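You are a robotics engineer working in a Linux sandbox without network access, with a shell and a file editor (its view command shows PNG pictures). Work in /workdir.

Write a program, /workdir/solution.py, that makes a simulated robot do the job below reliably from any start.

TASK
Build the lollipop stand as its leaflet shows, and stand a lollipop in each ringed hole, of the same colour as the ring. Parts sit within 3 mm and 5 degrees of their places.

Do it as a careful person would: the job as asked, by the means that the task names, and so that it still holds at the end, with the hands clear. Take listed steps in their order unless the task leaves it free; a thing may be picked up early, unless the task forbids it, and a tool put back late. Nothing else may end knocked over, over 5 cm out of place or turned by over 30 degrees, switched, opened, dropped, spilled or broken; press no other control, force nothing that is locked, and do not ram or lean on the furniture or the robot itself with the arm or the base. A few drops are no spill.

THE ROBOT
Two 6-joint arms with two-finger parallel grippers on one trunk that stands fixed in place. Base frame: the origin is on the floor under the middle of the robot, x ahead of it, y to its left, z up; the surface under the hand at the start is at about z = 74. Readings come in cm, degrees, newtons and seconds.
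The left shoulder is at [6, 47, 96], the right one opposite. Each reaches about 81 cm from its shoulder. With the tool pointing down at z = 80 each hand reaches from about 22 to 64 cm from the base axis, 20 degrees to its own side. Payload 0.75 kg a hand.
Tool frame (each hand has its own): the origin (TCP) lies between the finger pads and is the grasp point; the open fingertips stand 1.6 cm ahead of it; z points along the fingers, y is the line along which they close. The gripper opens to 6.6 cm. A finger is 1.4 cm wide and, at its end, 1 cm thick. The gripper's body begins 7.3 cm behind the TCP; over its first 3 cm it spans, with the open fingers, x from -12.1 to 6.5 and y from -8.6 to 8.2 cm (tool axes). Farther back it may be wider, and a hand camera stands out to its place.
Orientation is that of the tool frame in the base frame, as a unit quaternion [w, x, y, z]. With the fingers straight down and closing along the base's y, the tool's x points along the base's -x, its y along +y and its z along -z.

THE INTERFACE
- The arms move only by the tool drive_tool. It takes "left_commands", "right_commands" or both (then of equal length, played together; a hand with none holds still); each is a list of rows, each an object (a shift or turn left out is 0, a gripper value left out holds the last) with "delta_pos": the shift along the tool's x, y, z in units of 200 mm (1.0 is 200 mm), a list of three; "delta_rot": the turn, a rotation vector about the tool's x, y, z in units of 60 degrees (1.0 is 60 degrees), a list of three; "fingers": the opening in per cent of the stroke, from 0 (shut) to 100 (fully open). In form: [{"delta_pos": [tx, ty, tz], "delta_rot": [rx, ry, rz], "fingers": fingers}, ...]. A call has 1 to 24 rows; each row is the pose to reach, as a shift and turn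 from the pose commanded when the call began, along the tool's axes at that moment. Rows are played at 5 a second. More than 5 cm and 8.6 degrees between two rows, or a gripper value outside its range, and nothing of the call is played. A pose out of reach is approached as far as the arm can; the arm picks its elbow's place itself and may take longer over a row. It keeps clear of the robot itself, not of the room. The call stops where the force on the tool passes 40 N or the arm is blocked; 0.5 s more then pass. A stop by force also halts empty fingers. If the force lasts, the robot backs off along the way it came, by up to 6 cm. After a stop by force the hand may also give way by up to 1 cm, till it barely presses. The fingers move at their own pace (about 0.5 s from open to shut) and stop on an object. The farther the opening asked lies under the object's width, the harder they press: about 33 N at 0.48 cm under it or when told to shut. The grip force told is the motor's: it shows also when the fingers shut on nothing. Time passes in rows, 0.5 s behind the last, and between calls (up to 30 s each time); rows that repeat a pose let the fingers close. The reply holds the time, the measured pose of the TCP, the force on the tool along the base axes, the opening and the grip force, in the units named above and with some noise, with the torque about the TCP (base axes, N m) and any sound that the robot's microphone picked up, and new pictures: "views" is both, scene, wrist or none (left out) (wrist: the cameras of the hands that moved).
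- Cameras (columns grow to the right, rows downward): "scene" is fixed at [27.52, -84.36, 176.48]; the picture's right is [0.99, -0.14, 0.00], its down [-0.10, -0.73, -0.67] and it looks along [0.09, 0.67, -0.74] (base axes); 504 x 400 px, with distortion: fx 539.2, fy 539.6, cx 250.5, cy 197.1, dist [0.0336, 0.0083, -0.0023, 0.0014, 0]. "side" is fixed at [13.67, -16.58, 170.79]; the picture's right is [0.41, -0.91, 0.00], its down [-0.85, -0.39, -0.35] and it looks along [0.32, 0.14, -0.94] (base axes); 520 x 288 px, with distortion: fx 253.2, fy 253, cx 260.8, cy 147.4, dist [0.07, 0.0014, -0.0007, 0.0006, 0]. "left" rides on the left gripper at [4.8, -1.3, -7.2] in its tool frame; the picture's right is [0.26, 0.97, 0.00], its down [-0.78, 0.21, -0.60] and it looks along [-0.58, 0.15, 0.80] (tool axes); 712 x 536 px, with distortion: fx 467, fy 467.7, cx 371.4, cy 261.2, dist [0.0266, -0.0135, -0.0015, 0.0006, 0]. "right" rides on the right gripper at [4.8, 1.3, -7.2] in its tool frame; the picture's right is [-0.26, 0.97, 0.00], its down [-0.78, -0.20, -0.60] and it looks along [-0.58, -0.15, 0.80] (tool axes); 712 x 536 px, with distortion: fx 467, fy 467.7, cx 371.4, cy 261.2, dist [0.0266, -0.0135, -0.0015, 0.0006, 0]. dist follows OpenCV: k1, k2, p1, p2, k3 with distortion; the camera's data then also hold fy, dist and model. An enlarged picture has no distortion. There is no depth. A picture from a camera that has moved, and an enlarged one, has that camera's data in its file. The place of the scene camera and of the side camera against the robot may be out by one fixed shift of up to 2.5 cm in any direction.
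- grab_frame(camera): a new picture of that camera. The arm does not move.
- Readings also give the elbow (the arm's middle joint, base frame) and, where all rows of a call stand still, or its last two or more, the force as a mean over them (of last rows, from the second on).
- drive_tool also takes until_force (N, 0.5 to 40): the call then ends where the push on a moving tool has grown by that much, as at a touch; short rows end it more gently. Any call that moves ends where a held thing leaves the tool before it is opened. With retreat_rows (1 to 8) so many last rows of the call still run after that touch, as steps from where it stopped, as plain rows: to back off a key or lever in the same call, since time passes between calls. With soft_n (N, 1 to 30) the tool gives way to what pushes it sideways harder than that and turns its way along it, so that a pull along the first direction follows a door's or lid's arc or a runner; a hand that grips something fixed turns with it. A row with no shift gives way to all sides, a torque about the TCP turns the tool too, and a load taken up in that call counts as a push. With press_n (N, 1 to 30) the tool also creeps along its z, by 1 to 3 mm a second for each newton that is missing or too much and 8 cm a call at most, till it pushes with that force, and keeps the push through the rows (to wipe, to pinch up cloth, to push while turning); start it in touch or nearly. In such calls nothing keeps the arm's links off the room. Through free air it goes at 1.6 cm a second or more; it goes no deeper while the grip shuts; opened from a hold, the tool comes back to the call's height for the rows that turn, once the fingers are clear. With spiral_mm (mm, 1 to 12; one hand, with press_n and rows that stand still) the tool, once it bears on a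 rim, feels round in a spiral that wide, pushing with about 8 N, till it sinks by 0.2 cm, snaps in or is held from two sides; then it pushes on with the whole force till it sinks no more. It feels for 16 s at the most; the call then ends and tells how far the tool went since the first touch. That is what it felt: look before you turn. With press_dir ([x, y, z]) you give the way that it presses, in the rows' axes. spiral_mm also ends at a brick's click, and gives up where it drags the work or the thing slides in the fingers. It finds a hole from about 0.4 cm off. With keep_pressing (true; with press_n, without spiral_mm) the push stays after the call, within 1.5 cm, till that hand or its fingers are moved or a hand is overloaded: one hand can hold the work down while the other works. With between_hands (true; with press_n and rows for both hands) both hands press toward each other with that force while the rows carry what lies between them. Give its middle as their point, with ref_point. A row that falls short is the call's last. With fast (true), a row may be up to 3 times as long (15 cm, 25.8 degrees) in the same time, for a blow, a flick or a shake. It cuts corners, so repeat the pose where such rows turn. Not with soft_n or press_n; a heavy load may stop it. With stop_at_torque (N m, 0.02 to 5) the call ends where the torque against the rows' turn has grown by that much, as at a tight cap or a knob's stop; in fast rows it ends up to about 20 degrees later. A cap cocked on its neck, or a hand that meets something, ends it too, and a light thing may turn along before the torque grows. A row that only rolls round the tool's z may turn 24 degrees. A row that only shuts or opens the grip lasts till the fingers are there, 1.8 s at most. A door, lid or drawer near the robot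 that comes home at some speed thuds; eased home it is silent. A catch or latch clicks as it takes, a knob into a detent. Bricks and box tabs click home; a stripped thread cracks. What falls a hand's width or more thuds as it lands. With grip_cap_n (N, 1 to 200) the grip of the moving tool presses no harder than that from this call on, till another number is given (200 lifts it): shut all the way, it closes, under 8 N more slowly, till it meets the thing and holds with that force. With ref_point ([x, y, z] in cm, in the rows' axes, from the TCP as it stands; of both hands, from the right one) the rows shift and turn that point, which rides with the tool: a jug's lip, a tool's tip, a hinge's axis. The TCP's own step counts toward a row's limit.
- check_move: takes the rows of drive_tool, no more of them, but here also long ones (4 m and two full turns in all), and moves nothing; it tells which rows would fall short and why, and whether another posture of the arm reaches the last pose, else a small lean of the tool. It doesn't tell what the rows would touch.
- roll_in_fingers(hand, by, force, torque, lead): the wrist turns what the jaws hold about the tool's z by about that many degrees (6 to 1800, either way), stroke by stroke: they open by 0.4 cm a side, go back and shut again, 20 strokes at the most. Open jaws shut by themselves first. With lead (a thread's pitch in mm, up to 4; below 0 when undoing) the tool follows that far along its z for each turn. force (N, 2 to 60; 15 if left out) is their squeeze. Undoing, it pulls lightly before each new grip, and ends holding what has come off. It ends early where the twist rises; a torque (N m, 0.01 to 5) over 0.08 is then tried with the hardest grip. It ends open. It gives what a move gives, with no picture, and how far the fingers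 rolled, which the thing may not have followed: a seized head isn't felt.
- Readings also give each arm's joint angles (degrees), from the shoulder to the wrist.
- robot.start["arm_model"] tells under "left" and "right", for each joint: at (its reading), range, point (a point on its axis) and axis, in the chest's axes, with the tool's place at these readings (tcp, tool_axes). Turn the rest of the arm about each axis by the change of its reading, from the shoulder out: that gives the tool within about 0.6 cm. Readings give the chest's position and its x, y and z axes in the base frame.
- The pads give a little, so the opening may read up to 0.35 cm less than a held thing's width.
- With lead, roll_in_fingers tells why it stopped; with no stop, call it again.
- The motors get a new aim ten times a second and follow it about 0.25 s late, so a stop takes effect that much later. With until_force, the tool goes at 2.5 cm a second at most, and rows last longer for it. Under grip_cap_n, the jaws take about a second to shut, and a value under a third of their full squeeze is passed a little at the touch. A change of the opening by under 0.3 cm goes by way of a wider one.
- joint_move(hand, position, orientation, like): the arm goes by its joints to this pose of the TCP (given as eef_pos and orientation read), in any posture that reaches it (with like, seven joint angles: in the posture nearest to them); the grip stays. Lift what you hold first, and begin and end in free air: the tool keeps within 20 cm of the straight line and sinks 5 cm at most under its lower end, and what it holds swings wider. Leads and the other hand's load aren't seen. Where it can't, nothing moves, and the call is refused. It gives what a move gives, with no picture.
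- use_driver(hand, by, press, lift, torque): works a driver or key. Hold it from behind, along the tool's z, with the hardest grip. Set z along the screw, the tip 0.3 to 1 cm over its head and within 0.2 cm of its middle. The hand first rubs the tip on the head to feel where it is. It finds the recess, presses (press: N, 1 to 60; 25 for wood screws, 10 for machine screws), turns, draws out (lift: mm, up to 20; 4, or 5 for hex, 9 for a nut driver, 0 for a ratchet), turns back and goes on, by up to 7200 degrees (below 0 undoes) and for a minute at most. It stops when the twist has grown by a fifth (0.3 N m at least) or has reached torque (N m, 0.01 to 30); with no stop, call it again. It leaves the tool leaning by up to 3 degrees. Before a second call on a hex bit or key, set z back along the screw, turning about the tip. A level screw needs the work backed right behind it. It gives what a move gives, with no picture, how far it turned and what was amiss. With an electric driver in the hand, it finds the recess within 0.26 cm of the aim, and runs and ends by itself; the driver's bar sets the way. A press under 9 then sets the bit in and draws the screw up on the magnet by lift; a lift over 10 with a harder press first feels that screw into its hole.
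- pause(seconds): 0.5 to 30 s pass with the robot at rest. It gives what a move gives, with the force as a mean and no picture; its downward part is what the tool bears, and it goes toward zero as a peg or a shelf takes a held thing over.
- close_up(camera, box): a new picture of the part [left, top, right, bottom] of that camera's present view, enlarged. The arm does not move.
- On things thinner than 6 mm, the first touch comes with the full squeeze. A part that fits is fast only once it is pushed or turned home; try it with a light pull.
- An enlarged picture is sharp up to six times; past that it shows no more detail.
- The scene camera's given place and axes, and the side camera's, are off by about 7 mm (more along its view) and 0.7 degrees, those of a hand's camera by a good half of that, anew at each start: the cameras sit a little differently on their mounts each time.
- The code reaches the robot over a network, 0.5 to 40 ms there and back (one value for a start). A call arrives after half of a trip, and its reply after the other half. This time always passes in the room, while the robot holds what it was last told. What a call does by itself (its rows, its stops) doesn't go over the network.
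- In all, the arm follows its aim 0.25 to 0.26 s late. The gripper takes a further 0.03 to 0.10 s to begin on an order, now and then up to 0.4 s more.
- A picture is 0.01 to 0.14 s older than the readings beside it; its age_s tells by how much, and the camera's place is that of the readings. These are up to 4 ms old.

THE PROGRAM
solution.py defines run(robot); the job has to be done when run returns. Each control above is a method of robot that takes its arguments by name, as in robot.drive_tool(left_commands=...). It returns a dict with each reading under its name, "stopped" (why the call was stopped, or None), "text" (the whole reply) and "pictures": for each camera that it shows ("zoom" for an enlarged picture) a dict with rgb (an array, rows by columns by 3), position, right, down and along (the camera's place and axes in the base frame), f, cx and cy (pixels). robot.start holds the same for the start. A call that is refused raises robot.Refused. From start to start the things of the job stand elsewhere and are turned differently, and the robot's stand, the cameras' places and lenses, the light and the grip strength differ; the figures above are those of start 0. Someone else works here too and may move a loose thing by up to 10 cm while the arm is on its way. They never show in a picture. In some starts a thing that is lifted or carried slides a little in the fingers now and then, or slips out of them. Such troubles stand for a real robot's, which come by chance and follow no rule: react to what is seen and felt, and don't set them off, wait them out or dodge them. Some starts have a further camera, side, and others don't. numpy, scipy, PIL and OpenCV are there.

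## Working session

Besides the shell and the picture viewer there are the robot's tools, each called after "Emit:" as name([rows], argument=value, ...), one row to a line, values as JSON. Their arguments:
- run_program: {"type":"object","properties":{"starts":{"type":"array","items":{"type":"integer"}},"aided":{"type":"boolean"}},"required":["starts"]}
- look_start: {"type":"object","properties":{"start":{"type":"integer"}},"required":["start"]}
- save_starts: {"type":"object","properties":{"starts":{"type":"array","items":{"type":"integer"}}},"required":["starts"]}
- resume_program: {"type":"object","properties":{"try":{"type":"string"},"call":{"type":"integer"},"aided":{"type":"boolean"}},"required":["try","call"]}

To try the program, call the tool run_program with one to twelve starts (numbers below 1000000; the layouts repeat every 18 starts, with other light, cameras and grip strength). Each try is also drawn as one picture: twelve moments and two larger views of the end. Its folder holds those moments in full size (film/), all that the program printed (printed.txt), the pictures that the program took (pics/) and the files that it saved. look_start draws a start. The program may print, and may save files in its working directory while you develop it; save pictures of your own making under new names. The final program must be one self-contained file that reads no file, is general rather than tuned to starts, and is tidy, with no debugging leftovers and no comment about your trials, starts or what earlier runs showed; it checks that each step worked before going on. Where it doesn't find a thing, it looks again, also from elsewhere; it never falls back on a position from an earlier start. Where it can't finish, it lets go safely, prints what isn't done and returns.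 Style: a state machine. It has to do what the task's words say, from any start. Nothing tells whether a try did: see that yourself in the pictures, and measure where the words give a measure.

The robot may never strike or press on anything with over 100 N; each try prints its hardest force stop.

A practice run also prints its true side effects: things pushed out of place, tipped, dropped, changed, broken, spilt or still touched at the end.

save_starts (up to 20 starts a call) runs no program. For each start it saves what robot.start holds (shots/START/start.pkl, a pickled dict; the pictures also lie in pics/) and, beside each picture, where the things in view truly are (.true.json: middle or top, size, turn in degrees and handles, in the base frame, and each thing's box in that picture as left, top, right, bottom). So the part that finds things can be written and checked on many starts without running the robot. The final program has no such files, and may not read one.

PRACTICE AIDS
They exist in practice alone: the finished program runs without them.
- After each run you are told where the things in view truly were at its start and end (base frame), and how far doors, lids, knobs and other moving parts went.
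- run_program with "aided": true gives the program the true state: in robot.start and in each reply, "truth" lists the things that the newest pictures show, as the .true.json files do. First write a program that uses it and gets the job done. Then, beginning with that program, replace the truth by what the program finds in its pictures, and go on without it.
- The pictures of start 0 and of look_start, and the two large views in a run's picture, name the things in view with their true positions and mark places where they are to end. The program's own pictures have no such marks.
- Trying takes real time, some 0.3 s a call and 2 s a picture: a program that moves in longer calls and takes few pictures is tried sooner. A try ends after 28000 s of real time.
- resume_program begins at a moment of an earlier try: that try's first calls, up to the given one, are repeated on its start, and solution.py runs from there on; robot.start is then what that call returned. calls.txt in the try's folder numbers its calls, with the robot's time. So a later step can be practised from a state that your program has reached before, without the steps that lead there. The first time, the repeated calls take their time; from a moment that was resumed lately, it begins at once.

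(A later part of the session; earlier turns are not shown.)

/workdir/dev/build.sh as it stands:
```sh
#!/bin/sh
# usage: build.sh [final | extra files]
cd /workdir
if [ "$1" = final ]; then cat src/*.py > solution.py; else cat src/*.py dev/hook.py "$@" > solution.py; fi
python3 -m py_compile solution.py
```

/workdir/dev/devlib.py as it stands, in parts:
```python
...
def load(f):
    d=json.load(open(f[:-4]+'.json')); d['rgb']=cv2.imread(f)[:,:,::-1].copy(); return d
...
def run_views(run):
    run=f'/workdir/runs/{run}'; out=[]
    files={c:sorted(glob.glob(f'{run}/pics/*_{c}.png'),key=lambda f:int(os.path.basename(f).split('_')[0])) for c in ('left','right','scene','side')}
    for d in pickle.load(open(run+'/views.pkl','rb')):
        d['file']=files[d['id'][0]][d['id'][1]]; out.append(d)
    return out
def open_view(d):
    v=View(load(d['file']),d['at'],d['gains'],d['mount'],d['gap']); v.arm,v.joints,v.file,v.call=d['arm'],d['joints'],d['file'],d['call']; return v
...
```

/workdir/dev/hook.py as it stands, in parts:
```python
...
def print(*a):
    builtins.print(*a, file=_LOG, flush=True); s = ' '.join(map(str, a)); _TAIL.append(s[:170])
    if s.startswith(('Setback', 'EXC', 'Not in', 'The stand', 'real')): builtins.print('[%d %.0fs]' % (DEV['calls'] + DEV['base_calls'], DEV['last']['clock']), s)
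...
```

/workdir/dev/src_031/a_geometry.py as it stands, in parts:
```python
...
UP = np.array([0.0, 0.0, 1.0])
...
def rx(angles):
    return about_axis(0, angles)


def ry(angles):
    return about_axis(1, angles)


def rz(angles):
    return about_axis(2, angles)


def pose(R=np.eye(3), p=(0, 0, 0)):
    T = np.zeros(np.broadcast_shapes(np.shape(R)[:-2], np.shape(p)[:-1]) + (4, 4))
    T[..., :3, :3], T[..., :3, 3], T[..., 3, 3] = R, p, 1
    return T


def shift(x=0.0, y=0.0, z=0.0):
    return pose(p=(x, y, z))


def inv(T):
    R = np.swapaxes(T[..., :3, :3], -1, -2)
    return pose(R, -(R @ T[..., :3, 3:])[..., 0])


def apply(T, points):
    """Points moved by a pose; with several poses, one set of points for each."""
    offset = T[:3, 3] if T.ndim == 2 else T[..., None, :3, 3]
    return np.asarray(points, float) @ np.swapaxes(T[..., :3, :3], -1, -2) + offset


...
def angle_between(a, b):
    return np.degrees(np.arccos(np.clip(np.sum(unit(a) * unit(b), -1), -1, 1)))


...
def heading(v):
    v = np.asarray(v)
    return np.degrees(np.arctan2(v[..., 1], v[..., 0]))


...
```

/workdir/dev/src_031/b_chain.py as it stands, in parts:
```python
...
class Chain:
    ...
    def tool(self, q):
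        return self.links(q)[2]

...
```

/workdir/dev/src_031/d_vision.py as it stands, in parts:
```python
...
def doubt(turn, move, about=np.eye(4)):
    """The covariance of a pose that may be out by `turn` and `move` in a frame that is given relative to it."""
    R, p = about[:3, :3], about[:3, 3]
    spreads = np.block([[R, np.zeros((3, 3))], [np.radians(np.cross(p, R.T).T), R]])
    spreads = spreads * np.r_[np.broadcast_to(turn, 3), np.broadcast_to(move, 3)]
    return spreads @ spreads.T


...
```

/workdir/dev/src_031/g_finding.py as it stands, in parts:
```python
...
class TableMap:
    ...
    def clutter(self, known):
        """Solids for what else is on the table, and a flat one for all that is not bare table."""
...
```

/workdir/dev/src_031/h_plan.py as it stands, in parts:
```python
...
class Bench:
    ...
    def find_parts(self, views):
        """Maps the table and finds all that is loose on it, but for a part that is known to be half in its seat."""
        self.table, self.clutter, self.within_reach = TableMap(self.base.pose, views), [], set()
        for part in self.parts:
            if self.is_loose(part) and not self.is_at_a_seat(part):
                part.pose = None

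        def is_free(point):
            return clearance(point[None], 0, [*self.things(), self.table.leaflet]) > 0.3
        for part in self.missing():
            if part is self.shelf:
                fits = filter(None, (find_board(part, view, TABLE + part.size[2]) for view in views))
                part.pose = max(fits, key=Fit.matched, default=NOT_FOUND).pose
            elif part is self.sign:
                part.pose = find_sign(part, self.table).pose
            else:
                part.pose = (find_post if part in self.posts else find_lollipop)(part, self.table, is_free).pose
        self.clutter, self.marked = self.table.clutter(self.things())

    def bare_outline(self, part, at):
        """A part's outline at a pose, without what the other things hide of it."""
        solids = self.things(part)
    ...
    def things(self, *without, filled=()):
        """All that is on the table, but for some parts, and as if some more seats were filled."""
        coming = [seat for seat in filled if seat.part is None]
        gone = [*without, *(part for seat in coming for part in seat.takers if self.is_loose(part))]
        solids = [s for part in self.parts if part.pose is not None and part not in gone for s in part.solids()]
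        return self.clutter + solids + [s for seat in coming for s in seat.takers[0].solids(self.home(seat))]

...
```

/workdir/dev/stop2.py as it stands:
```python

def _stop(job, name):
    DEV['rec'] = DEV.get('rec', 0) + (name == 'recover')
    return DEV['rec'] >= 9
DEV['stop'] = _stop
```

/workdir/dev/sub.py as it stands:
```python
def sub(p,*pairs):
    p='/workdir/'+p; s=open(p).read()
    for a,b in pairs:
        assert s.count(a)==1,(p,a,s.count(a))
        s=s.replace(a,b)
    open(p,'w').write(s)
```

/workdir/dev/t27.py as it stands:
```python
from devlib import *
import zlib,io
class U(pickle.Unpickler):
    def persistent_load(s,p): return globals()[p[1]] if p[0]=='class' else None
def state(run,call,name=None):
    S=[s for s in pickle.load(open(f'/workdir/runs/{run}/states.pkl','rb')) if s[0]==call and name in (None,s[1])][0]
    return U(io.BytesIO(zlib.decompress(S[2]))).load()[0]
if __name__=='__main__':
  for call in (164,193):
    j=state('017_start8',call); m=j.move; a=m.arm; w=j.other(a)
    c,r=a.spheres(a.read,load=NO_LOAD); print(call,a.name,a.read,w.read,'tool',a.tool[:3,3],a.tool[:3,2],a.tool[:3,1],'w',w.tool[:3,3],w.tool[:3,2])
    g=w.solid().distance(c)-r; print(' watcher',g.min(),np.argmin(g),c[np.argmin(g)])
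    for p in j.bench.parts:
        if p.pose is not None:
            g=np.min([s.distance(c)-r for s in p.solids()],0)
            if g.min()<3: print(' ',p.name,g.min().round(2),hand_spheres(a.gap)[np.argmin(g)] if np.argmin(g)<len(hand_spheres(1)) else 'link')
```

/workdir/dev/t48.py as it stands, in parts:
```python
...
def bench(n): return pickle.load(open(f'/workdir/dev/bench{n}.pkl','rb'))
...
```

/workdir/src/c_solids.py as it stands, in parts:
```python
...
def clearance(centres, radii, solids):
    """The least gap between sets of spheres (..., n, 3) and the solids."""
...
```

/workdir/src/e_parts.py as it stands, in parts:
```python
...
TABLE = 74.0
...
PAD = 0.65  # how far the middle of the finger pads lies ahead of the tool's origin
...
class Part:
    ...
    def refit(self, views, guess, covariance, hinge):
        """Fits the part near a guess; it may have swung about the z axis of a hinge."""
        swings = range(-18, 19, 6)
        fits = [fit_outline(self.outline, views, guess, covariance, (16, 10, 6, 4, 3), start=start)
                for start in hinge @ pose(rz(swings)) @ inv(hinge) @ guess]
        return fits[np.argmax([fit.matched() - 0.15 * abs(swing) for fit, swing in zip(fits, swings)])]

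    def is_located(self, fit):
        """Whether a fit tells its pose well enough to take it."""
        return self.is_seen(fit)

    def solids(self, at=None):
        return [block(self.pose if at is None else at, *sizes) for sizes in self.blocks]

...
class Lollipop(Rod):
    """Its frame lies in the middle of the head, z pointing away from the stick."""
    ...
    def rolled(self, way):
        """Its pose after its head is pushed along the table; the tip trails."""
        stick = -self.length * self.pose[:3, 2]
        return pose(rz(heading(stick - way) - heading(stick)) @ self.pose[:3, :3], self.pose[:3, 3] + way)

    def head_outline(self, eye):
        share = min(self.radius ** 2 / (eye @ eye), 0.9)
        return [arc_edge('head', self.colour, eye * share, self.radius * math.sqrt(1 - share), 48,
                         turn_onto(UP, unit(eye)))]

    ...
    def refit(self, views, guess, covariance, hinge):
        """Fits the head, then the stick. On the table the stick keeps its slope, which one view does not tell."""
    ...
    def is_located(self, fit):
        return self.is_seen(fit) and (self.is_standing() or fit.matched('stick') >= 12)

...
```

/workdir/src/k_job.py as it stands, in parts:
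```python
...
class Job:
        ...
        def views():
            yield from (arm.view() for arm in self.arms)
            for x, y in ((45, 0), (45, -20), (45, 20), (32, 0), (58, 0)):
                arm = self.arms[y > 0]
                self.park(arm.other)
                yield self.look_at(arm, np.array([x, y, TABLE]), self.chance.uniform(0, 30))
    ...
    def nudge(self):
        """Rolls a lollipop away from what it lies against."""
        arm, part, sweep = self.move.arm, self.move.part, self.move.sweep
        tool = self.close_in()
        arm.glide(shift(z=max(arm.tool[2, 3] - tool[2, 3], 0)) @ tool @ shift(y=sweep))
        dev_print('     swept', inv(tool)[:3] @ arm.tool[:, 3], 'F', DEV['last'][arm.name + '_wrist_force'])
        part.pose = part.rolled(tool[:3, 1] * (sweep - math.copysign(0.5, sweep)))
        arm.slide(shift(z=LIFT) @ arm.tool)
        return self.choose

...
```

View /workdir/v/m.png

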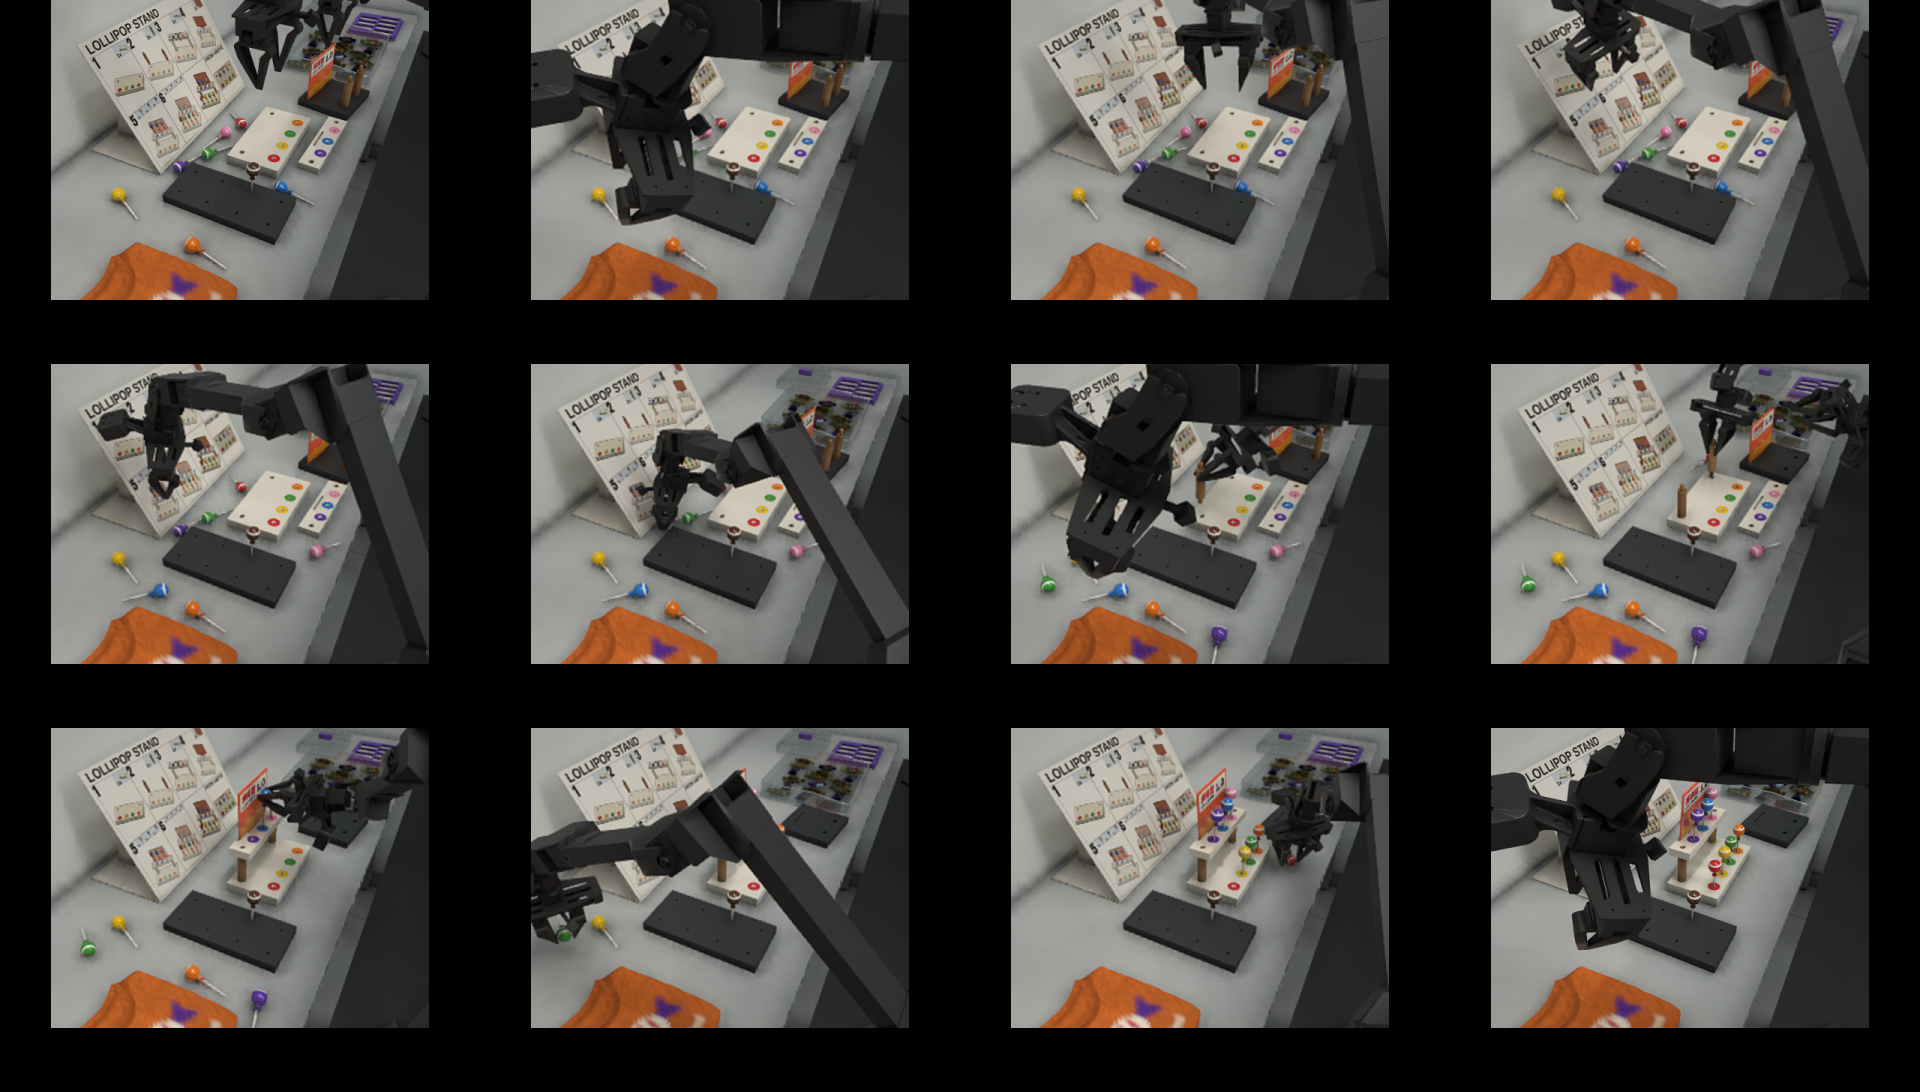

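```bash
cd /workdir/dev; cat > t66.py <<'EOF'
from t27 import *
run=sys.argv[1]; F=pickle.load(open(f'/workdir/runs/{run}/fits.pkl','rb')); V={d['id']:d for d in run_views(run)}
e=lambda T: np.degrees(np.arcsin(-T[2,2]))
n=0
for i,f in enumerate(F):
    if f['kind']=='Lollipop' and f['state'] in('approach','grasp','line_up') and n<int(sys.argv[2]):
        n+=1
        p=Lollipop(f['name'].split()[0]); views=[]
        for vid,at in f['views']: v=open_view(V[vid]); v.at=at; views.append(v)
        g=f['guess']
        if f['state']=='approach':
            p.pose=g; hinge=pose(p=g[:3,3]); fit=p.refit(views,g,doubt((0.7,0.7,8),(0.4,0.4,0.1),inv(g)@hinge),hinge)
        else: fit=p.refit(views,g,doubt((2,4,2),(0.3,0.1,0.3),inv(g)@shift(z=PAD)),pose(rx(-90),PAD*UP))
        print(i,f['state'],p.colour,'%.1f>%.1f (was %.1f)'%(e(g),e(fit.pose),e(f['pose'])),'diff %.1f'%angle_between(fit.pose[:3,2],f['pose'][:3,2]),{k:tuple(map(int,v[1:])) for k,v in fit.counts.items()},p.is_located(fit))
EOF
python3 t66.py 032_start132 8; python3 t66.py 032_start126 24; cd ..; dev/build.sh dev/stop2.py
```

```text
0 approach pink -2.6>-2.6 (was -3.1) diff 0.6 {np.str_('tip'): (6, 6), np.str_('head'): (48, 37), np.str_('stick'): (38, 38)} True
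1 approach pink -3.1>-3.1 (was -3.4) diff 0.4 {np.str_('tip'): (6, 6), np.str_('head'): (48, 37), np.str_('stick'): (34, 33)} True
2 approach red -8.3>-8.3 (was -3.4) diff 7.1 {np.str_('tip'): (6, 0), np.str_('head'): (45, 39), np.str_('stick'): (40, 24)} True
3 approach red -3.4>-3.4 (was 5.4) diff 12.0 {np.str_('tip'): (6, 0), np.str_('head'): (48, 39), np.str_('stick'): (34, 26)} True
4 approach red 5.4>5.3 (was 5.9) diff 0.6 {np.str_('tip'): (6, 5), np.str_('head'): (48, 38), np.str_('stick'): (26, 26)} True
5 approach red 5.9>5.9 (was 7.1) diff 1.2 {np.str_('tip'): (6, 4), np.str_('head'): (48, 39), np.str_('stick'): (26, 25)} True
6 approach red 7.1>7.1 (was 7.4) diff 0.7 {np.str_('tip'): (6, 5), np.str_('head'): (46, 38), np.str_('stick'): (28, 26)} True
7 approach red -8.3>-8.3 (was -3.1) diff 7.4 {np.str_('tip'): (6, 0), np.str_('head'): (45, 40), np.str_('stick'): (40, 31)} True
0 approach orange -8.9>-8.9 (was -3.3) diff 5.8 {np.str_('tip'): (6, 1), np.str_('head'): (43, 42), np.str_('stick'): (40, 39)} True
1 approach orange -3.3>-3.3 (was -3.3) diff 0.1 {np.str_('tip'): (0, 0), np.str_('head'): (39, 24), np.str_('stick'): (13, 13)} True
50 approach pink -9.3>-9.3 (was -9.3) diff 0.0 {np.str_('tip'): (6, 6), np.str_('head'): (48, 28), np.str_('stick'): (36, 36)} True
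51 approach pink -9.3>-9.3 (was -9.8) diff 0.5 {np.str_('tip'): (6, 5), np.str_('head'): (48, 34), np.str_('stick'): (34, 34)} True
52 grasp pink 25.3>25.5 (was 25.5) diff 0.0 {np.str_('tip'): (6, 6), np.str_('head'): (30, 22), np.str_('stick'): (22, 18)} True
53 line_up pink 25.5>25.1 (was 25.3) diff 0.3 {np.str_('tip'): (6, 6), np.str_('head'): (30, 21), np.str_('stick'): (22, 20)} True
58 approach blue 3.3>3.3 (was -4.3) diff 8.0 {np.str_('tip'): (6, 0), np.str_('head'): (48, 34), np.str_('stick'): (38, 15)} True
59 approach blue -4.3>-4.3 (was -4.5) diff 0.2 {np.str_('tip'): (6, 1), np.str_('head'): (48, 35), np.str_('stick'): (38, 25)} True
60 grasp blue 16.7>22.0 (was 22.0) diff 0.0 {np.str_('tip'): (6, 6), np.str_('head'): (34, 23), np.str_('stick'): (26, 26)} True
61 line_up blue 22.0>20.8 (was 20.9) diff 0.0 {np.str_('tip'): (6, 6), np.str_('head'): (33, 25), np.str_('stick'): (28, 28)} True
63 line_up blue 20.9>20.7 (was 20.7) diff 0.1 {np.str_('tip'): (6, 6), np.str_('head'): (33, 26), np.str_('stick'): (28, 27)} True
68 approach purple -9.2>-9.2 (was -9.3) diff 0.2 {np.str_('tip'): (6, 6), np.str_('head'): (48, 36), np.str_('stick'): (38, 38)} True
69 approach purple -9.3>-9.3 (was -9.5) diff 0.2 {np.str_('tip'): (6, 6), np.str_('head'): (48, 38), np.str_('stick'): (38, 38)} True
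70 grasp purple 17.2>17.2 (was 17.2) diff 0.0 {np.str_('tip'): (6, 6), np.str_('head'): (30, 23), np.str_('stick'): (30, 27)} True
71 line_up purple 17.2>16.0 (was 16.1) diff 0.1 {np.str_('tip'): (6, 6), np.str_('head'): (28, 21), np.str_('stick'): (30, 29)} True
76 approach orange -8.8>-8.7 (was -9.8) diff 1.1 {np.str_('tip'): (6, 1), np.str_('head'): (48, 38), np.str_('stick'): (38, 38)} True
77 approach orange -9.8>-9.8 (was -9.8) diff 0.1 {np.str_('tip'): (6, 6), np.str_('head'): (48, 36), np.str_('stick'): (38, 38)} True
78 grasp orange 20.8>21.2 (was 21.2) diff 0.0 {np.str_('tip'): (6, 6), np.str_('head'): (30, 29), np.str_('stick'): (28, 25)} True
79 line_up orange 21.2>19.9 (was 20.1) diff 0.2 {np.str_('tip'): (6, 6), np.str_('head'): (33, 18), np.str_('stick'): (30, 29)} True
84 approach green -8.9>-8.9 (was -8.9) diff 0.0 {np.str_('head'): (48, 34)} False
85 approach green -8.9>-8.9 (was -12.9) diff 4.1 {np.str_('tip'): (6, 3), np.str_('head'): (31, 27), np.str_('stick'): (38, 35)} True
86 approach green -12.9>-12.9 (was -13.4) diff 0.9 {np.str_('tip'): (6, 3), np.str_('head'): (48, 37), np.str_('stick'): (38, 19)} True
87 grasp green 20.7>18.3 (was 18.3) diff 0.0 {np.str_('tip'): (6, 5), np.str_('head'): (31, 24), np.str_('stick'): (32, 25)} True
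88 line_up green 18.3>16.3 (was 16.4) diff 0.1 {np.str_('tip'): (6, 4), np.str_('head'): (27, 19), np.str_('stick'): (32, 31)} True
```

```bash
cd /workdir/dev; rm -f ../v/m.png; python3 fv.py 3 560 032_start126:58,59 032_start129:2,3 032_start126:0 032_start135:2
```

```text
(no output)
```

View /workdir/v/m.png

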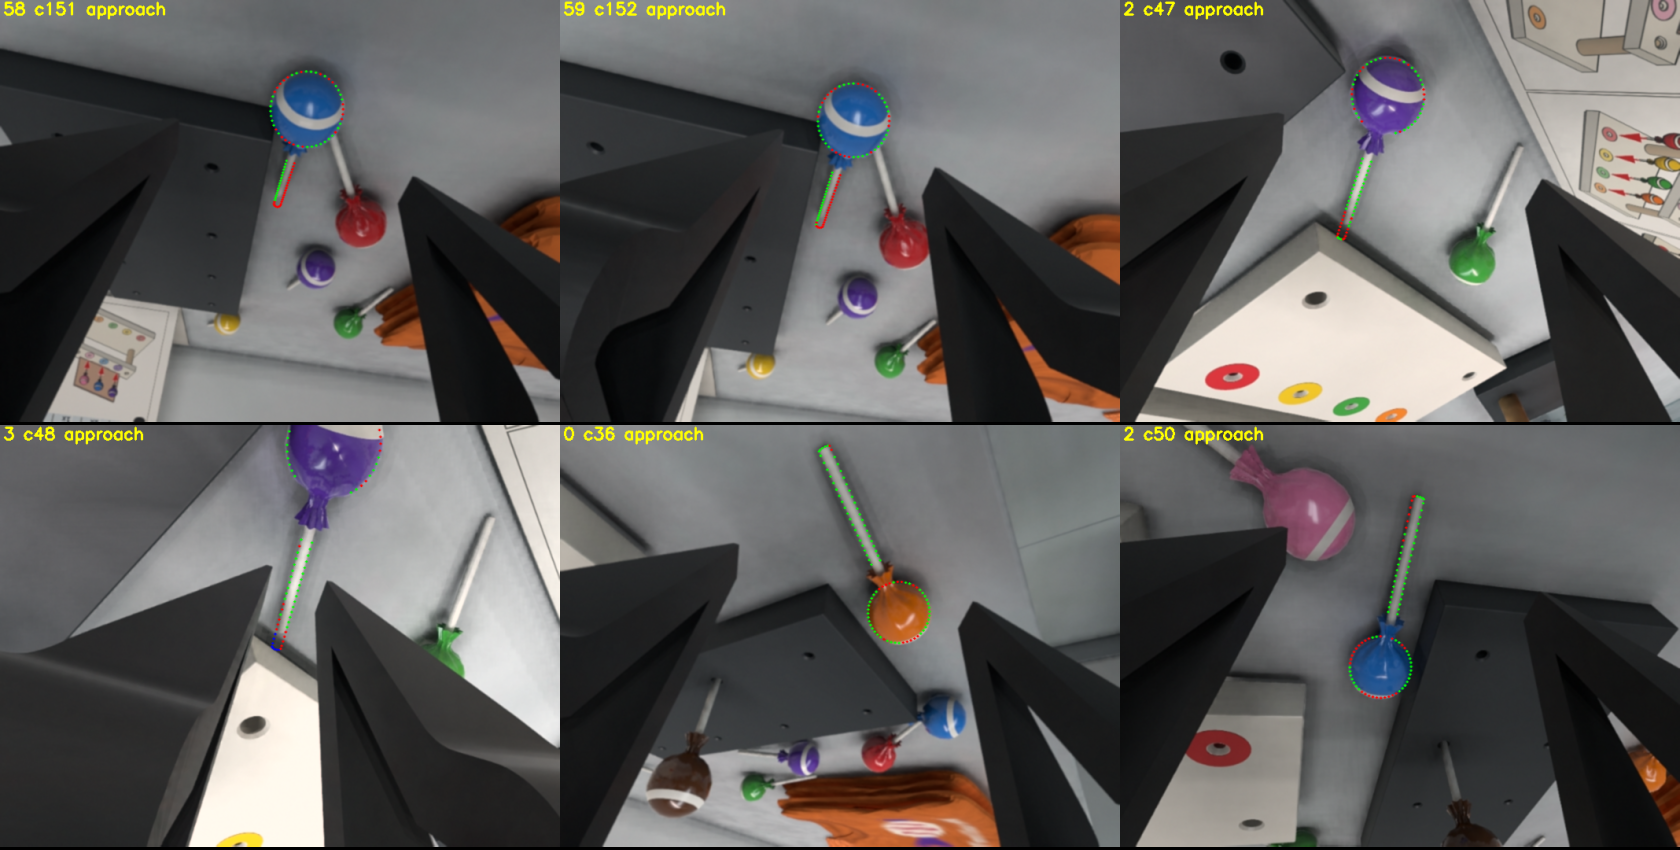

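```bash
cd /workdir/dev; cat ../src/a_geometry.py | sed -n 1,132p | grep -n "def \|import\|\"\"\"" | head -70; python3 - <<'EOF'
from sub import sub
sub('src/e_parts.py',("""    def head_outline(self, eye):""","""    def sink(self, solids):
        \"\"\"Lets the stick of a lying lollipop come down until it meets the table or one of the solids.\"\"\"
        head, stick = self.pose[:3, 3], -self.pose[:3, 2]
        for angle in np.arange(angle_between(stick, -UP), 45, -0.5):
            lower = pose(rz(heading(stick)) @ ry(-angle), head)
            points = apply(lower, np.outer(np.linspace(-2, -self.length, 20), UP))
            if points[-1, 2] < TABLE + self.stick_radius or clearance(points, 0, solids) <= 0:
                break
            self.pose = lower

    def head_outline(self, eye):"""))
sub('src/h_plan.py',("""        self.clutter, self.marked = self.table.clutter(self.things())
""","""        self.clutter, self.marked = self.table.clutter(self.things())
        for lollipop in filter(self.is_at_hand, self.lollipops):
            lollipop.sink(self.things(lollipop))
"""))
sub('src/k_job.py',("""        part.pose = part.rolled(tool[:3, 1] * (sweep - math.copysign(0.5, sweep)))
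""","""        part.pose = part.rolled(tool[:3, 1] * (sweep - math.copysign(0.5, sweep)))
        part.sink(self.bench.things(part))
"""))
EOF
cat > t67.py <<'EOF'
from t27 import *
e=lambda T: np.degrees(np.arcsin(-T[2,2]))
for run in sorted(glob.glob('/workdir/runs/03[0-2]_*')):
    run=os.path.basename(run)
    try: S=pickle.load(open(f'/workdir/runs/{run}/states.pkl','rb'))
    except Exception: continue
    j=state(run,[s[0] for s in S if s[1]=='choose'][0],'choose'); b=j.bench; out=[]
    for p in filter(b.is_at_hand,b.lollipops):
        e0=e(p.pose); p.sink(b.things(p))
        if abs(e0+8.8)>1.5 and e0>-80: out.append('%s %.0f>%.0f z%.1f'%(p.colour,e0,e(p.pose),p.pose[2,3]))
    print(run,int(run[9:])%18,'; '.join(out))
EOF
python3 t67.py
```

```text
1:"""Builds the lollipop stand and stands a lollipop in each ringed hole.
4:"""
5:import contextlib
6:import copy
7:import itertools
8:import math
9:from dataclasses import dataclass, field
11:import cv2
12:import numpy as np
13:from scipy.optimize import least_squares
14:from scipy.spatial.distance import cdist
15:from scipy.spatial.transform import Rotation
23:def norm(v):
27:def unit(v):
32:def rot(vector):
33:    """Rotation matrix of a rotation vector."""
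37:def rotvec(R):
41:def about_axis(axis, angles):
42:    """Rotations about a coordinate axis, for one angle or an array of them."""
53:def rx(angles):
57:def ry(angles):
61:def rz(angles):
65:def pose(R=np.eye(3), p=(0, 0, 0)):
71:def shift(x=0.0, y=0.0, z=0.0):
75:def inv(T):
80:def apply(T, points):
81:    """Points moved by a pose; with several poses, one set of points for each."""
86:def from_twist(x):
90:def to_twist(T):
94:def angle_between(a, b):
98:def wrap(angle):
102:def heading(v):
107:def turn_onto(a, b):
108:    """The smallest rotation that takes direction a to direction b."""
115:def levelled(T):
116:    """The same pose with its z axis set upright."""
120:def blend(A, B, t):
125:def grid(*ranges):
126:    """Every combination of the values, as one flat array for each range."""
130:def tool_axes(azimuth, lean, roll=0.0):
131:    """Fingers leaning from straight down toward the azimuth; roll 0 has the camera underneath."""
030_start121 13 purple -2>-2 z75.4
030_start125 17 
031_start118 10 purple -17>-17 z76.3
031_start119 11 
031_start120 12 yellow -6>-9 z75.4
031_start122 14 
031_start123 15 
031_start124 16 
032_start126 0 blue 3>-9 z75.4
032_start128 2 
032_start129 3 purple 3>-9 z75.4
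032_start130 4 pink -25>-25 z77.4
032_start132 6 pink -3>-3 z75.4
032_start135 9 
```

```bash
cd /workdir; dev/build.sh dev/stop2.py
```

```text
(no output)
```

Emit:
run_program(starts=[145,149,150,151,152,147,148,153])

```text
start 145: the program ran to its end; ended at 680 s after 289 calls; force stops 0; side effects: none; picture: runs/033_start145/film.png
truly, at the start (base frame, cm): stand post middle [36.7, -20.5, 79.5], turned -76.0 degrees; stand post middle [38.4, -27.3, 79.5], turned -76.0 degrees; stand shelf middle [35.2, -0.7, 74.9], turned -89.0 degrees; lollipop sign middle [46.5, -21.7, 80.7], turned -76.0 degrees; purple lollipop middle [57.9, -11.2, 74.9], turned -27.0 degrees; blue lollipop middle [38.0, 32.1, 74.9], turned -123.0 degrees; pink lollipop middle [49.8, 33.7, 74.9], turned -108.0 degrees; red lollipop middle [64.0, 30.8, 74.9], turned -22.0 degrees; yellow lollipop middle [55.3, 13.6, 74.9], turned 75.0 degrees; green lollipop middle [32.4, 14.5, 74.9], turned -135.0 degrees; orange lollipop middle [32.8, 22.9, 76.0], turned -88.0 degrees; brown lollipop middle [43.4, 19.7, 78.8], turned -129.0 degrees; lollipop holder middle [46.8, 23.0, 75.0], turned -90.0 degrees; stand base middle [46.8, 1.5, 75.3], turned -90.0 degrees; parts holder middle [41.9, -22.8, 75.0], turned -76.0 degrees; folded orange t-shirt middle [47.0, 49.5, 77.1], turned -89.0 degrees
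truly, at the end (base frame, cm): stand post middle [50.3, -7.1, 80.1], turned 94.0 degrees; stand post middle [50.3, 10.1, 80.1], turned -96.0 degrees; stand shelf middle [50.3, 1.5, 84.5], turned -90.0 degrees; lollipop sign middle [51.8, 1.5, 90.1], turned -90.0 degrees; purple lollipop middle [49.5, 6.5, 88.4], turned 101.0 degrees; blue lollipop middle [49.8, 1.5, 88.4], turned 87.0 degrees; pink lollipop middle [49.2, -3.3, 88.4], turned 81.0 degrees; red lollipop middle [43.2, 8.8, 79.2], turned -32.0 degrees; yellow lollipop middle [43.1, 4.0, 79.2], turned 63.0 degrees; green lollipop middle [43.2, -0.8, 79.2], turned 49.0 degrees; orange lollipop middle [43.3, -6.2, 79.2], turned -121.0 degrees; green toffee middle [37.1, -48.1, 75.2], turned 77.0 degrees; folded orange t-shirt middle [47.0, 49.5, 77.1], turned -89.0 degrees; purple toffee middle [37.0, -43.0, 75.2], turned 172.0 degrees; green toffee middle [44.5, -43.7, 75.2], turned -96.0 degrees; low sweet bin middle [45.8, -51.0, 76.5], turned -90.0 degrees
[289 680s] The stand is built and filled.
filled 11
[289 680s] real 495 s, cpu 42 s

start 149: the program ran to its end; ended at 822 s after 342 calls; force stops 0; side effects: none; picture: runs/033_start149/film.png
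truly, at the start (base frame, cm): stand post middle [38.3, -19.1, 79.5], turned -95.0 degrees; stand post middle [37.6, -26.1, 79.5], turned -95.0 degrees; stand shelf middle [35.0, 1.1, 74.9], turned -99.0 degrees; lollipop sign middle [47.1, -23.5, 80.7], turned -95.0 degrees; purple lollipop middle [50.8, 16.2, 74.9], turned 81.0 degrees; blue lollipop middle [30.7, 31.0, 74.9], turned -133.0 degrees; pink lollipop middle [53.9, 31.0, 74.9], turned -106.0 degrees; red lollipop middle [63.8, 30.7, 74.9], turned 79.0 degrees; yellow lollipop middle [59.6, 8.3, 74.9], turned -172.0 degrees; green lollipop middle [57.4, -0.8, 74.9], turned -146.0 degrees; orange lollipop middle [42.8, 32.1, 74.9], turned -126.0 degrees; brown lollipop middle [43.4, 19.7, 78.8], turned -129.0 degrees; stand base middle [46.8, 1.5, 75.3], turned -90.0 degrees; lollipop holder middle [46.8, 23.0, 75.0], turned -90.0 degrees; parts holder middle [42.4, -23.0, 75.0], turned -95.0 degrees; folded orange t-shirt middle [47.0, 49.5, 77.1], turned -89.0 degrees
truly, at the end (base frame, cm): stand post middle [50.3, 10.1, 80.1], turned 28.0 degrees; stand post middle [50.3, -7.1, 80.1], turned 35.0 degrees; stand shelf middle [50.3, 1.5, 84.5], turned -90.0 degrees; lollipop sign middle [51.6, 1.6, 90.1], turned -90.0 degrees; purple lollipop middle [49.4, 6.7, 88.4], turned 146.0 degrees; blue lollipop middle [49.8, 1.5, 88.4], turned 76.0 degrees; pink lollipop middle [49.5, -3.3, 88.4], turned 82.0 degrees; red lollipop middle [43.2, 9.0, 79.2], turned 90.0 degrees; yellow lollipop middle [43.2, 4.0, 79.2], turned 59.0 degrees; green lollipop middle [43.3, -0.9, 79.2], turned 53.0 degrees; orange lollipop middle [43.3, -5.8, 79.2], turned 62.0 degrees; folded orange t-shirt middle [47.0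, 49.5, 77.1], turned -89.0 degrees; green toffee middle [38.5, -53.1, 75.2], turned -106.0 degrees; green toffee middle [37.1, -48.1, 75.2], turned 77.0 degrees; purple toffee middle [36.5, -57.7, 75.2], turned 168.0 degrees; purple toffee middle [44.9, -48.9, 75.2], turned 134.0 degrees
[79 207s] Setback: the purple lollipop is not where it was.
[342 822s] The stand is built and filled.
filled 11
[342 822s] real 578 s, cpu 63 s

start 150: the program ran to its end; ended at 1014 s after 418 calls; force stops 0; side effects: none; picture: runs/033_start150/film.png
truly, at the start (base frame, cm): stand post middle [37.5, -21.8, 79.5], turned -68.0 degrees; stand post middle [40.1, -28.3, 79.5], turned -68.0 degrees; stand shelf middle [36.1, 2.7, 74.9], turned -94.0 degrees; lollipop sign middle [47.4, -21.6, 80.7], turned -68.0 degrees; purple lollipop middle [55.0, 32.7, 74.9], turned 165.0 degrees; blue lollipop middle [36.2, 34.6, 74.9], turned -96.0 degrees; pink lollipop middle [60.1, 14.7, 75.3], turned -57.0 degrees; red lollipop middle [57.9, 0.8, 74.9], turned 97.0 degrees; yellow lollipop middle [46.3, 33.2, 74.9], turned 58.0 degrees; green lollipop middle [65.7, 31.7, 74.9], turned -125.0 degrees; orange lollipop middle [30.6, 28.1, 74.9], turned -32.0 degrees; brown lollipop middle [43.4, 19.7, 78.8], turned -129.0 degrees; stand base middle [46.8, 1.5, 75.3], turned -90.0 degrees; parts holder middle [43.0, -23.4, 75.0], turned -68.0 degrees; lollipop holder middle [46.8, 23.0, 75.0], turned -90.0 degrees; folded orange t-shirt middle [47.0, 49.5, 77.1], turned -89.0 degrees
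truly, at the end (base frame, cm): stand post middle [50.3, 10.1, 80.1], turned 18.0 degrees; stand post middle [50.3, -7.1, 80.1], turned -116.0 degrees; stand shelf middle [50.3, 1.5, 84.5], turned -90.0 degrees; lollipop sign middle [51.6, 1.6, 90.1], turned -90.0 degrees; purple lollipop middle [49.1, 6.5, 88.4], turned 119.0 degrees; blue lollipop middle [49.6, 1.8, 88.4], turned 92.0 degrees; pink lollipop middle [49.8, -3.6, 88.4], turned 65.0 degrees; red lollipop middle [43.3, 8.8, 79.2], turned 32.0 degrees; yellow lollipop middle [43.3, 4.2, 79.2], turned 63.0 degrees; green lollipop middle [43.3, -0.9, 79.2], turned 79.0 degrees; orange lollipop middle [43.3, -6.1, 79.2], turned 90.0 degrees; green toffee middle [37.1, -48.1, 75.2], turned 77.0 degrees; green toffee middle [38.5, -53.1, 75.2], turned -106.0 degrees; folded orange t-shirt middle [47.0, 49.5, 77.1], turned -89.0 degrees; purple toffee middle [36.5, -57.7, 75.2], turned 168.0 degrees; purple toffee middle [37.0, -43.0, 75.2], turned 172.0 degrees
[98 239s] Setback: the right arm stopped (stopped in row 10 (right hand): the held thing left the tool; the commanded pose is now the measured one).
[159 374s] Setback: no part that is next in turn can be reached.
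[177 419s] Setback: no part that is next in turn can be reached.
[195 469s] Setback: no part that is next in turn can be reached.
[214 521s] Setback: no part that is next in turn can be reached.
[418 1014s] The stand is built and filled.
filled 11
[418 1014s] real 811 s, cpu 96 s

start 151: the program ran to its end; ended at 644 s after 271 calls; force stops 0; side effects: none; picture: runs/033_start151/film.png
truly, at the start (base frame, cm): stand post middle [48.4, -19.7, 79.5], turned -95.0 degrees; stand post middle [47.8, -26.7, 79.5], turned -95.0 degrees; stand shelf middle [33.9, -14.3, 74.9], turned 107.0 degrees; lollipop sign middle [57.3, -24.0, 80.7], turned -95.0 degrees; purple lollipop middle [67.3, 34.2, 74.9], turned 94.0 degrees; blue lollipop middle [32.8, 33.9, 74.9], turned -38.0 degrees; pink lollipop middle [33.8, 9.8, 74.9], turned -63.0 degrees; red lollipop middle [32.6, 22.4, 74.9], turned -152.0 degrees; yellow lollipop middle [43.3, 34.2, 74.9], turned 94.0 degrees; green lollipop middle [59.5, -8.5, 74.9], turned -142.0 degrees; orange lollipop middle [60.8, 32.6, 74.9], turned -70.0 degrees; brown lollipop middle [43.4, 19.7, 78.8], turned -129.0 degrees; lollipop holder middle [46.8, 23.0, 75.0], turned -90.0 degrees; folded orange t-shirt middle [47.0, 49.5, 77.1], turned -89.0 degrees; stand base middle [46.8, 1.5, 75.3], turned -90.0 degrees; folded orange t-shirt middle [47.3, 50.0, 75.0], turned -91.0 degrees
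truly, at the end (base frame, cm): stand post middle [50.3, -7.1, 80.1], turned -124.0 degrees; stand post middle [50.3, 10.2, 80.1], turned -67.0 degrees; stand shelf middle [50.3, 1.6, 84.5], turned -90.0 degrees; lollipop sign middle [51.8, 1.6, 90.1], turned -90.0 degrees; purple lollipop middle [49.2, 6.7, 88.4], turned -175.0 degrees; blue lollipop middle [49.3, 1.8, 88.4], turned 86.0 degrees; pink lollipop middle [49.2, -3.3, 88.4], turned 81.0 degrees; red lollipop middle [43.2, 8.9, 79.2], turned 77.0 degrees; yellow lollipop middle [43.0, 4.1, 79.2], turned 77.0 degrees; green lollipop middle [42.9, -0.8, 79.2], turned 77.0 degrees; orange lollipop middle [42.9, -5.9, 79.2], turned 76.0 degrees; folded orange t-shirt middle [47.0, 49.5, 77.1], turned -89.0 degrees; green toffee middle [37.1, -48.1, 75.2], turned 77.0 degrees; green toffee middle [38.5, -53.1, 75.2], turned -106.0 degrees; purple toffee middle [36.5, -57.7, 75.2], turned 168.0 degrees; purple toffee middle [37.0, -43.0, 75.2], turned 172.0 degrees
[271 644s] The stand is built and filled.
filled 11
[271 644s] real 473 s, cpu 41 s

start 152: the program ran to its end; ended at 793 s after 326 calls; force stops 0; side effects: none; picture: runs/033_start152/film.png
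truly, at the start (base frame, cm): stand post middle [36.4, -28.6, 79.5], turned -89.0 degrees; stand post middle [36.6, -35.6, 79.5], turned -89.0 degrees; stand shelf middle [33.6, -5.4, 74.9], turned -93.0 degrees; lollipop sign middle [45.7, -31.9, 80.7], turned -89.0 degrees; purple lollipop middle [55.1, -27.9, 74.9], turned -127.0 degrees; blue lollipop middle [62.8, 19.3, 74.9], turned 166.0 degrees; pink lollipop middle [58.3, 1.0, 74.9], turned -14.0 degrees; red lollipop middle [33.0, 16.2, 74.9], turned -28.0 degrees; yellow lollipop middle [32.7, 24.1, 74.9], turned 141.0 degrees; green lollipop middle [39.2, 23.8, 74.9], turned 121.0 degrees; orange lollipop middle [56.0, 26.2, 74.9], turned -5.0 degrees; brown lollipop middle [43.4, 9.7, 78.8], turned -129.0 degrees; lollipop holder middle [46.8, 13.0, 75.0], turned -90.0 degrees; stand base middle [46.8, -8.5, 75.3], turned -90.0 degrees; parts holder middle [41.0, -32.0, 75.0], turned -89.0 degrees; folded orange t-shirt middle [47.0, 39.5, 77.1], turned -89.0 degrees
truly, at the end (base frame, cm): stand post middle [50.3, -17.1, 80.1], turned -178.0 degrees; stand post middle [50.3, 0.1, 80.1], turned 41.0 degrees; stand shelf middle [50.3, -8.5, 84.5], turned -90.0 degrees; lollipop sign middle [51.6, -8.5, 90.1], turned -90.0 degrees; purple lollipop middle [49.8, -3.7, 88.4], turned 108.0 degrees; blue lollipop middle [49.1, -8.6, 88.4], turned 94.0 degrees; pink lollipop middle [49.7, -13.8, 88.4], turned 88.0 degrees; red lollipop middle [43.2, -1.1, 79.2], turned 74.0 degrees; yellow lollipop middle [43.3, -5.9, 79.2], turned 63.0 degrees; green lollipop middle [43.2, -11.0, 79.2], turned 62.0 degrees; orange lollipop middle [43.2, -16.0, 79.2], turned 53.0 degrees; purple toffee middle [37.0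, -53.0, 75.2], turned 172.0 degrees; green toffee middle [38.5, -47.5, 75.2], turned -89.0 degrees; green toffee middle [37.1, -58.1, 75.2], turned 77.0 degrees; green toffee middle [44.5, -53.7, 75.2], turned -96.0 degrees; folded orange t-shirt middle [47.0, 39.5, 77.1], turned -89.0 degrees
[97 250s] Setback: the shelf has slipped out of the fingers.
[326 793s] The stand is built and filled.
filled 11
[326 793s] real 595 s, cpu 55 s

start 147: the program ran to its end; ended at 794 s after 324 calls; force stops 0; side effects: none; picture: runs/033_start147/film.png
truly, at the start (base frame, cm): stand post middle [44.5, -22.8, 79.5], turned -105.0 degrees; stand post middle [42.7, -29.5, 79.5], turned -105.0 degrees; stand shelf middle [29.3, -3.5, 74.9], turned -90.0 degrees; lollipop sign middle [52.5, -28.5, 80.7], turned -105.0 degrees; purple lollipop middle [51.9, 8.7, 74.9], turned -78.0 degrees; blue lollipop middle [28.5, 11.7, 74.9], turned 60.0 degrees; pink lollipop middle [47.4, 25.9, 74.9], turned 111.0 degrees; red lollipop middle [38.4, 21.3, 78.8], turned -176.0 degrees; yellow lollipop middle [37.9, 26.6, 74.9], turned -96.0 degrees; green lollipop middle [54.3, 0.6, 74.9], turned -53.0 degrees; orange lollipop middle [30.3, -22.4, 74.9], turned 117.0 degrees; brown lollipop middle [38.4, 14.7, 78.8], turned -129.0 degrees; lollipop holder middle [41.8, 18.0, 75.0], turned -90.0 degrees; stand base middle [41.8, -3.5, 75.3], turned -90.0 degrees; folded orange t-shirt middle [42.0, 44.5, 77.1], turned -89.0 degrees; folded orange t-shirt middle [42.3, 44.9, 75.0], turned -91.0 degrees
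truly, at the end (base frame, cm): stand post middle [45.3, -12.1, 80.1], turned -105.0 degrees; stand post middle [45.3, 5.1, 80.1], turned -10.0 degrees; stand shelf middle [45.3, -3.5, 84.5], turned -90.0 degrees; lollipop sign middle [46.8, -3.5, 90.1], turned -90.0 degrees; purple lollipop middle [44.3, 1.8, 88.4], turned -164.0 degrees; blue lollipop middle [44.1, -3.5, 88.4], turned 87.0 degrees; pink lollipop middle [44.1, -8.3, 88.4], turned 75.0 degrees; red lollipop middle [37.9, 4.0, 79.2], turned -166.0 degrees; yellow lollipop middle [38.3, -0.9, 79.2], turned 50.0 degrees; green lollipop middle [38.2, -6.1, 79.2], turned 51.0 degrees; orange lollipop middle [38.0, -11.0, 79.2], turned 49.0 degrees; folded orange t-shirt middle [42.0, 44.5, 77.1], turned -89.0 degrees; green toffee middle [39.5, -48.7, 75.2], turned -96.0 degrees; purple toffee middle [39.9, -53.9, 75.2], turned 134.0 degrees; purple toffee middle [32.0, -48.0, 75.2], turned 172.0 degrees; green toffee middle [32.1, -53.1, 75.2], turned 77.0 degrees
[187 467s] Setback: the tip of the pink lollipop is not to be seen.
[324 794s] The stand is built and filled.
filled 11
[324 794s] real 566 s, cpu 46 s

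start 148: the program ran to its end; ended at 767 s after 315 calls; force stops 0; side effects: none; picture: runs/033_start148/film.png
truly, at the start (base frame, cm): stand post middle [36.5, -21.8, 79.5], turned -114.0 degrees; stand post middle [33.6, -28.2, 79.5], turned -114.0 degrees; stand shelf middle [28.8, -5.0, 74.9], turned -99.0 degrees; lollipop sign middle [43.5, -28.8, 80.7], turned -114.0 degrees; purple lollipop middle [56.8, 26.5, 74.9], turned 39.0 degrees; blue lollipop middle [34.9, 27.2, 74.9], turned -75.0 degrees; pink lollipop middle [44.2, 10.7, 76.0], turned 150.0 degrees; red lollipop middle [48.9, 27.3, 74.9], turned -122.0 degrees; yellow lollipop middle [32.0, 21.4, 78.8], turned -99.0 degrees; green lollipop middle [53.4, -12.6, 74.9], turned 30.0 degrees; orange lollipop middle [54.5, 8.9, 74.9], turned -40.0 degrees; brown lollipop middle [38.4, 14.7, 78.8], turned -129.0 degrees; lollipop holder middle [41.8, 18.0, 75.0], turned -90.0 degrees; stand base middle [41.8, -3.5, 75.3], turned -90.0 degrees; parts holder middle [39.2, -26.8, 75.0], turned -114.0 degrees; folded orange t-shirt middle [42.0, 44.5, 77.1], turned -89.0 degrees
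truly, at the end (base frame, cm): stand post middle [45.3, 5.1, 80.1], turned -5.0 degrees; stand post middle [45.3, -12.1, 80.1], turned -14.0 degrees; stand shelf middle [45.3, -3.5, 84.5], turned -90.0 degrees; lollipop sign middle [46.6, -3.6, 90.1], turned -90.0 degrees; purple lollipop middle [44.1, 1.5, 88.4], turned 89.0 degrees; blue lollipop middle [44.1, -3.5, 88.4], turned 90.0 degrees; pink lollipop middle [44.1, -8.5, 88.4], turned 97.0 degrees; red lollipop middle [38.0, 4.2, 79.2], turned 58.0 degrees; yellow lollipop middle [37.9, -0.8, 79.2], turned 162.0 degrees; green lollipop middle [38.3, -5.9, 79.2], turned 61.0 degrees; orange lollipop middle [38.3, -10.9, 79.2], turned 47.0 degrees; green toffee middle [39.5, -48.7, 75.2], turned -96.0 degrees; folded orange t-shirt middle [42.0, 44.5, 77.1], turned -89.0 degrees; purple toffee middle [39.9, -53.9, 75.2], turned 134.0 degrees; purple toffee middle [32.0, -48.0, 75.2], turned 172.0 degrees; green toffee middle [32.1, -53.1, 75.2], turned 77.0 degrees
[315 767s] The stand is built and filled.
filled 11
[315 767s] real 567 s, cpu 49 s

start 153: the program ran to its end; ended at 877 s after 371 calls; force stops 0; side effects: none; picture: runs/033_start153/film.png
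truly, at the start (base frame, cm): stand post middle [30.0, -20.0, 79.5], turned -99.0 degrees; stand post middle [28.9, -26.9, 79.5], turned -99.0 degrees; stand shelf middle [30.4, -3.3, 74.9], turned -93.0 degrees; lollipop sign middle [38.6, -24.9, 80.7], turned -99.0 degrees; purple lollipop middle [55.2, 16.6, 74.9], turned 169.0 degrees; blue lollipop middle [30.9, 15.8, 74.9], turned 88.0 degrees; pink lollipop middle [53.6, 6.5, 74.9], turned -20.0 degrees; red lollipop middle [53.2, -3.2, 74.9], turned -130.0 degrees; yellow lollipop middle [59.4, 33.1, 74.9], turned 67.0 degrees; green lollipop middle [51.2, 10.2, 74.9], turned 154.0 degrees; orange lollipop middle [39.5, 36.4, 74.9], turned -91.0 degrees; brown lollipop middle [38.4, 19.7, 78.8], turned -129.0 degrees; lollipop holder middle [41.8, 23.0, 75.0], turned -90.0 degrees; folded orange t-shirt middle [42.0, 49.5, 77.1], turned -89.0 degrees; stand base middle [41.8, 1.5, 75.3], turned -90.0 degrees; folded orange t-shirt middle [42.3, 49.9, 75.0], turned -91.0 degrees
truly, at the end (base frame, cm): stand post middle [45.3, 10.1, 80.1], turned 26.0 degrees; stand post middle [45.3, -7.1, 80.1], turned 96.0 degrees; stand shelf middle [45.2, 1.5, 84.5], turned -90.0 degrees; lollipop sign middle [46.9, 1.6, 90.1], turned -90.0 degrees; purple lollipop middle [44.1, 6.7, 88.4], turned 113.0 degrees; blue lollipop middle [44.2, 1.8, 88.4], turned 89.0 degrees; pink lollipop middle [44.1, -3.3, 88.4], turned 115.0 degrees; red lollipop middle [38.0, 9.2, 79.2], turned 5.0 degrees; yellow lollipop middle [37.9, 4.0, 79.2], turned 46.0 degrees; green lollipop middle [38.3, -0.9, 79.2], turned 31.0 degrees; orange lollipop middle [38.1, -6.0, 79.2], turned -98.0 degrees; folded orange t-shirt middle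 [42.0, 49.5, 77.1], turned -89.0 degrees; green toffee middle [33.5, -53.1, 75.2], turned -106.0 degrees; purple toffee middle [39.9, -48.9, 75.2], turned 134.0 degrees; folded orange t-shirt middle [42.3, 49.9, 75.0], turned -91.0 degrees; green toffee middle [41.8, -53.8, 75.2], turned 93.0 degrees
[65 162s] Setback: the left arm stopped (stopped in row 3 (left hand): the held thing left the tool; the commanded pose is now the measured one).
[371 877s] The stand is built and filled.
filled 11
[371 877s] real 658 s, cpu 67 s
```

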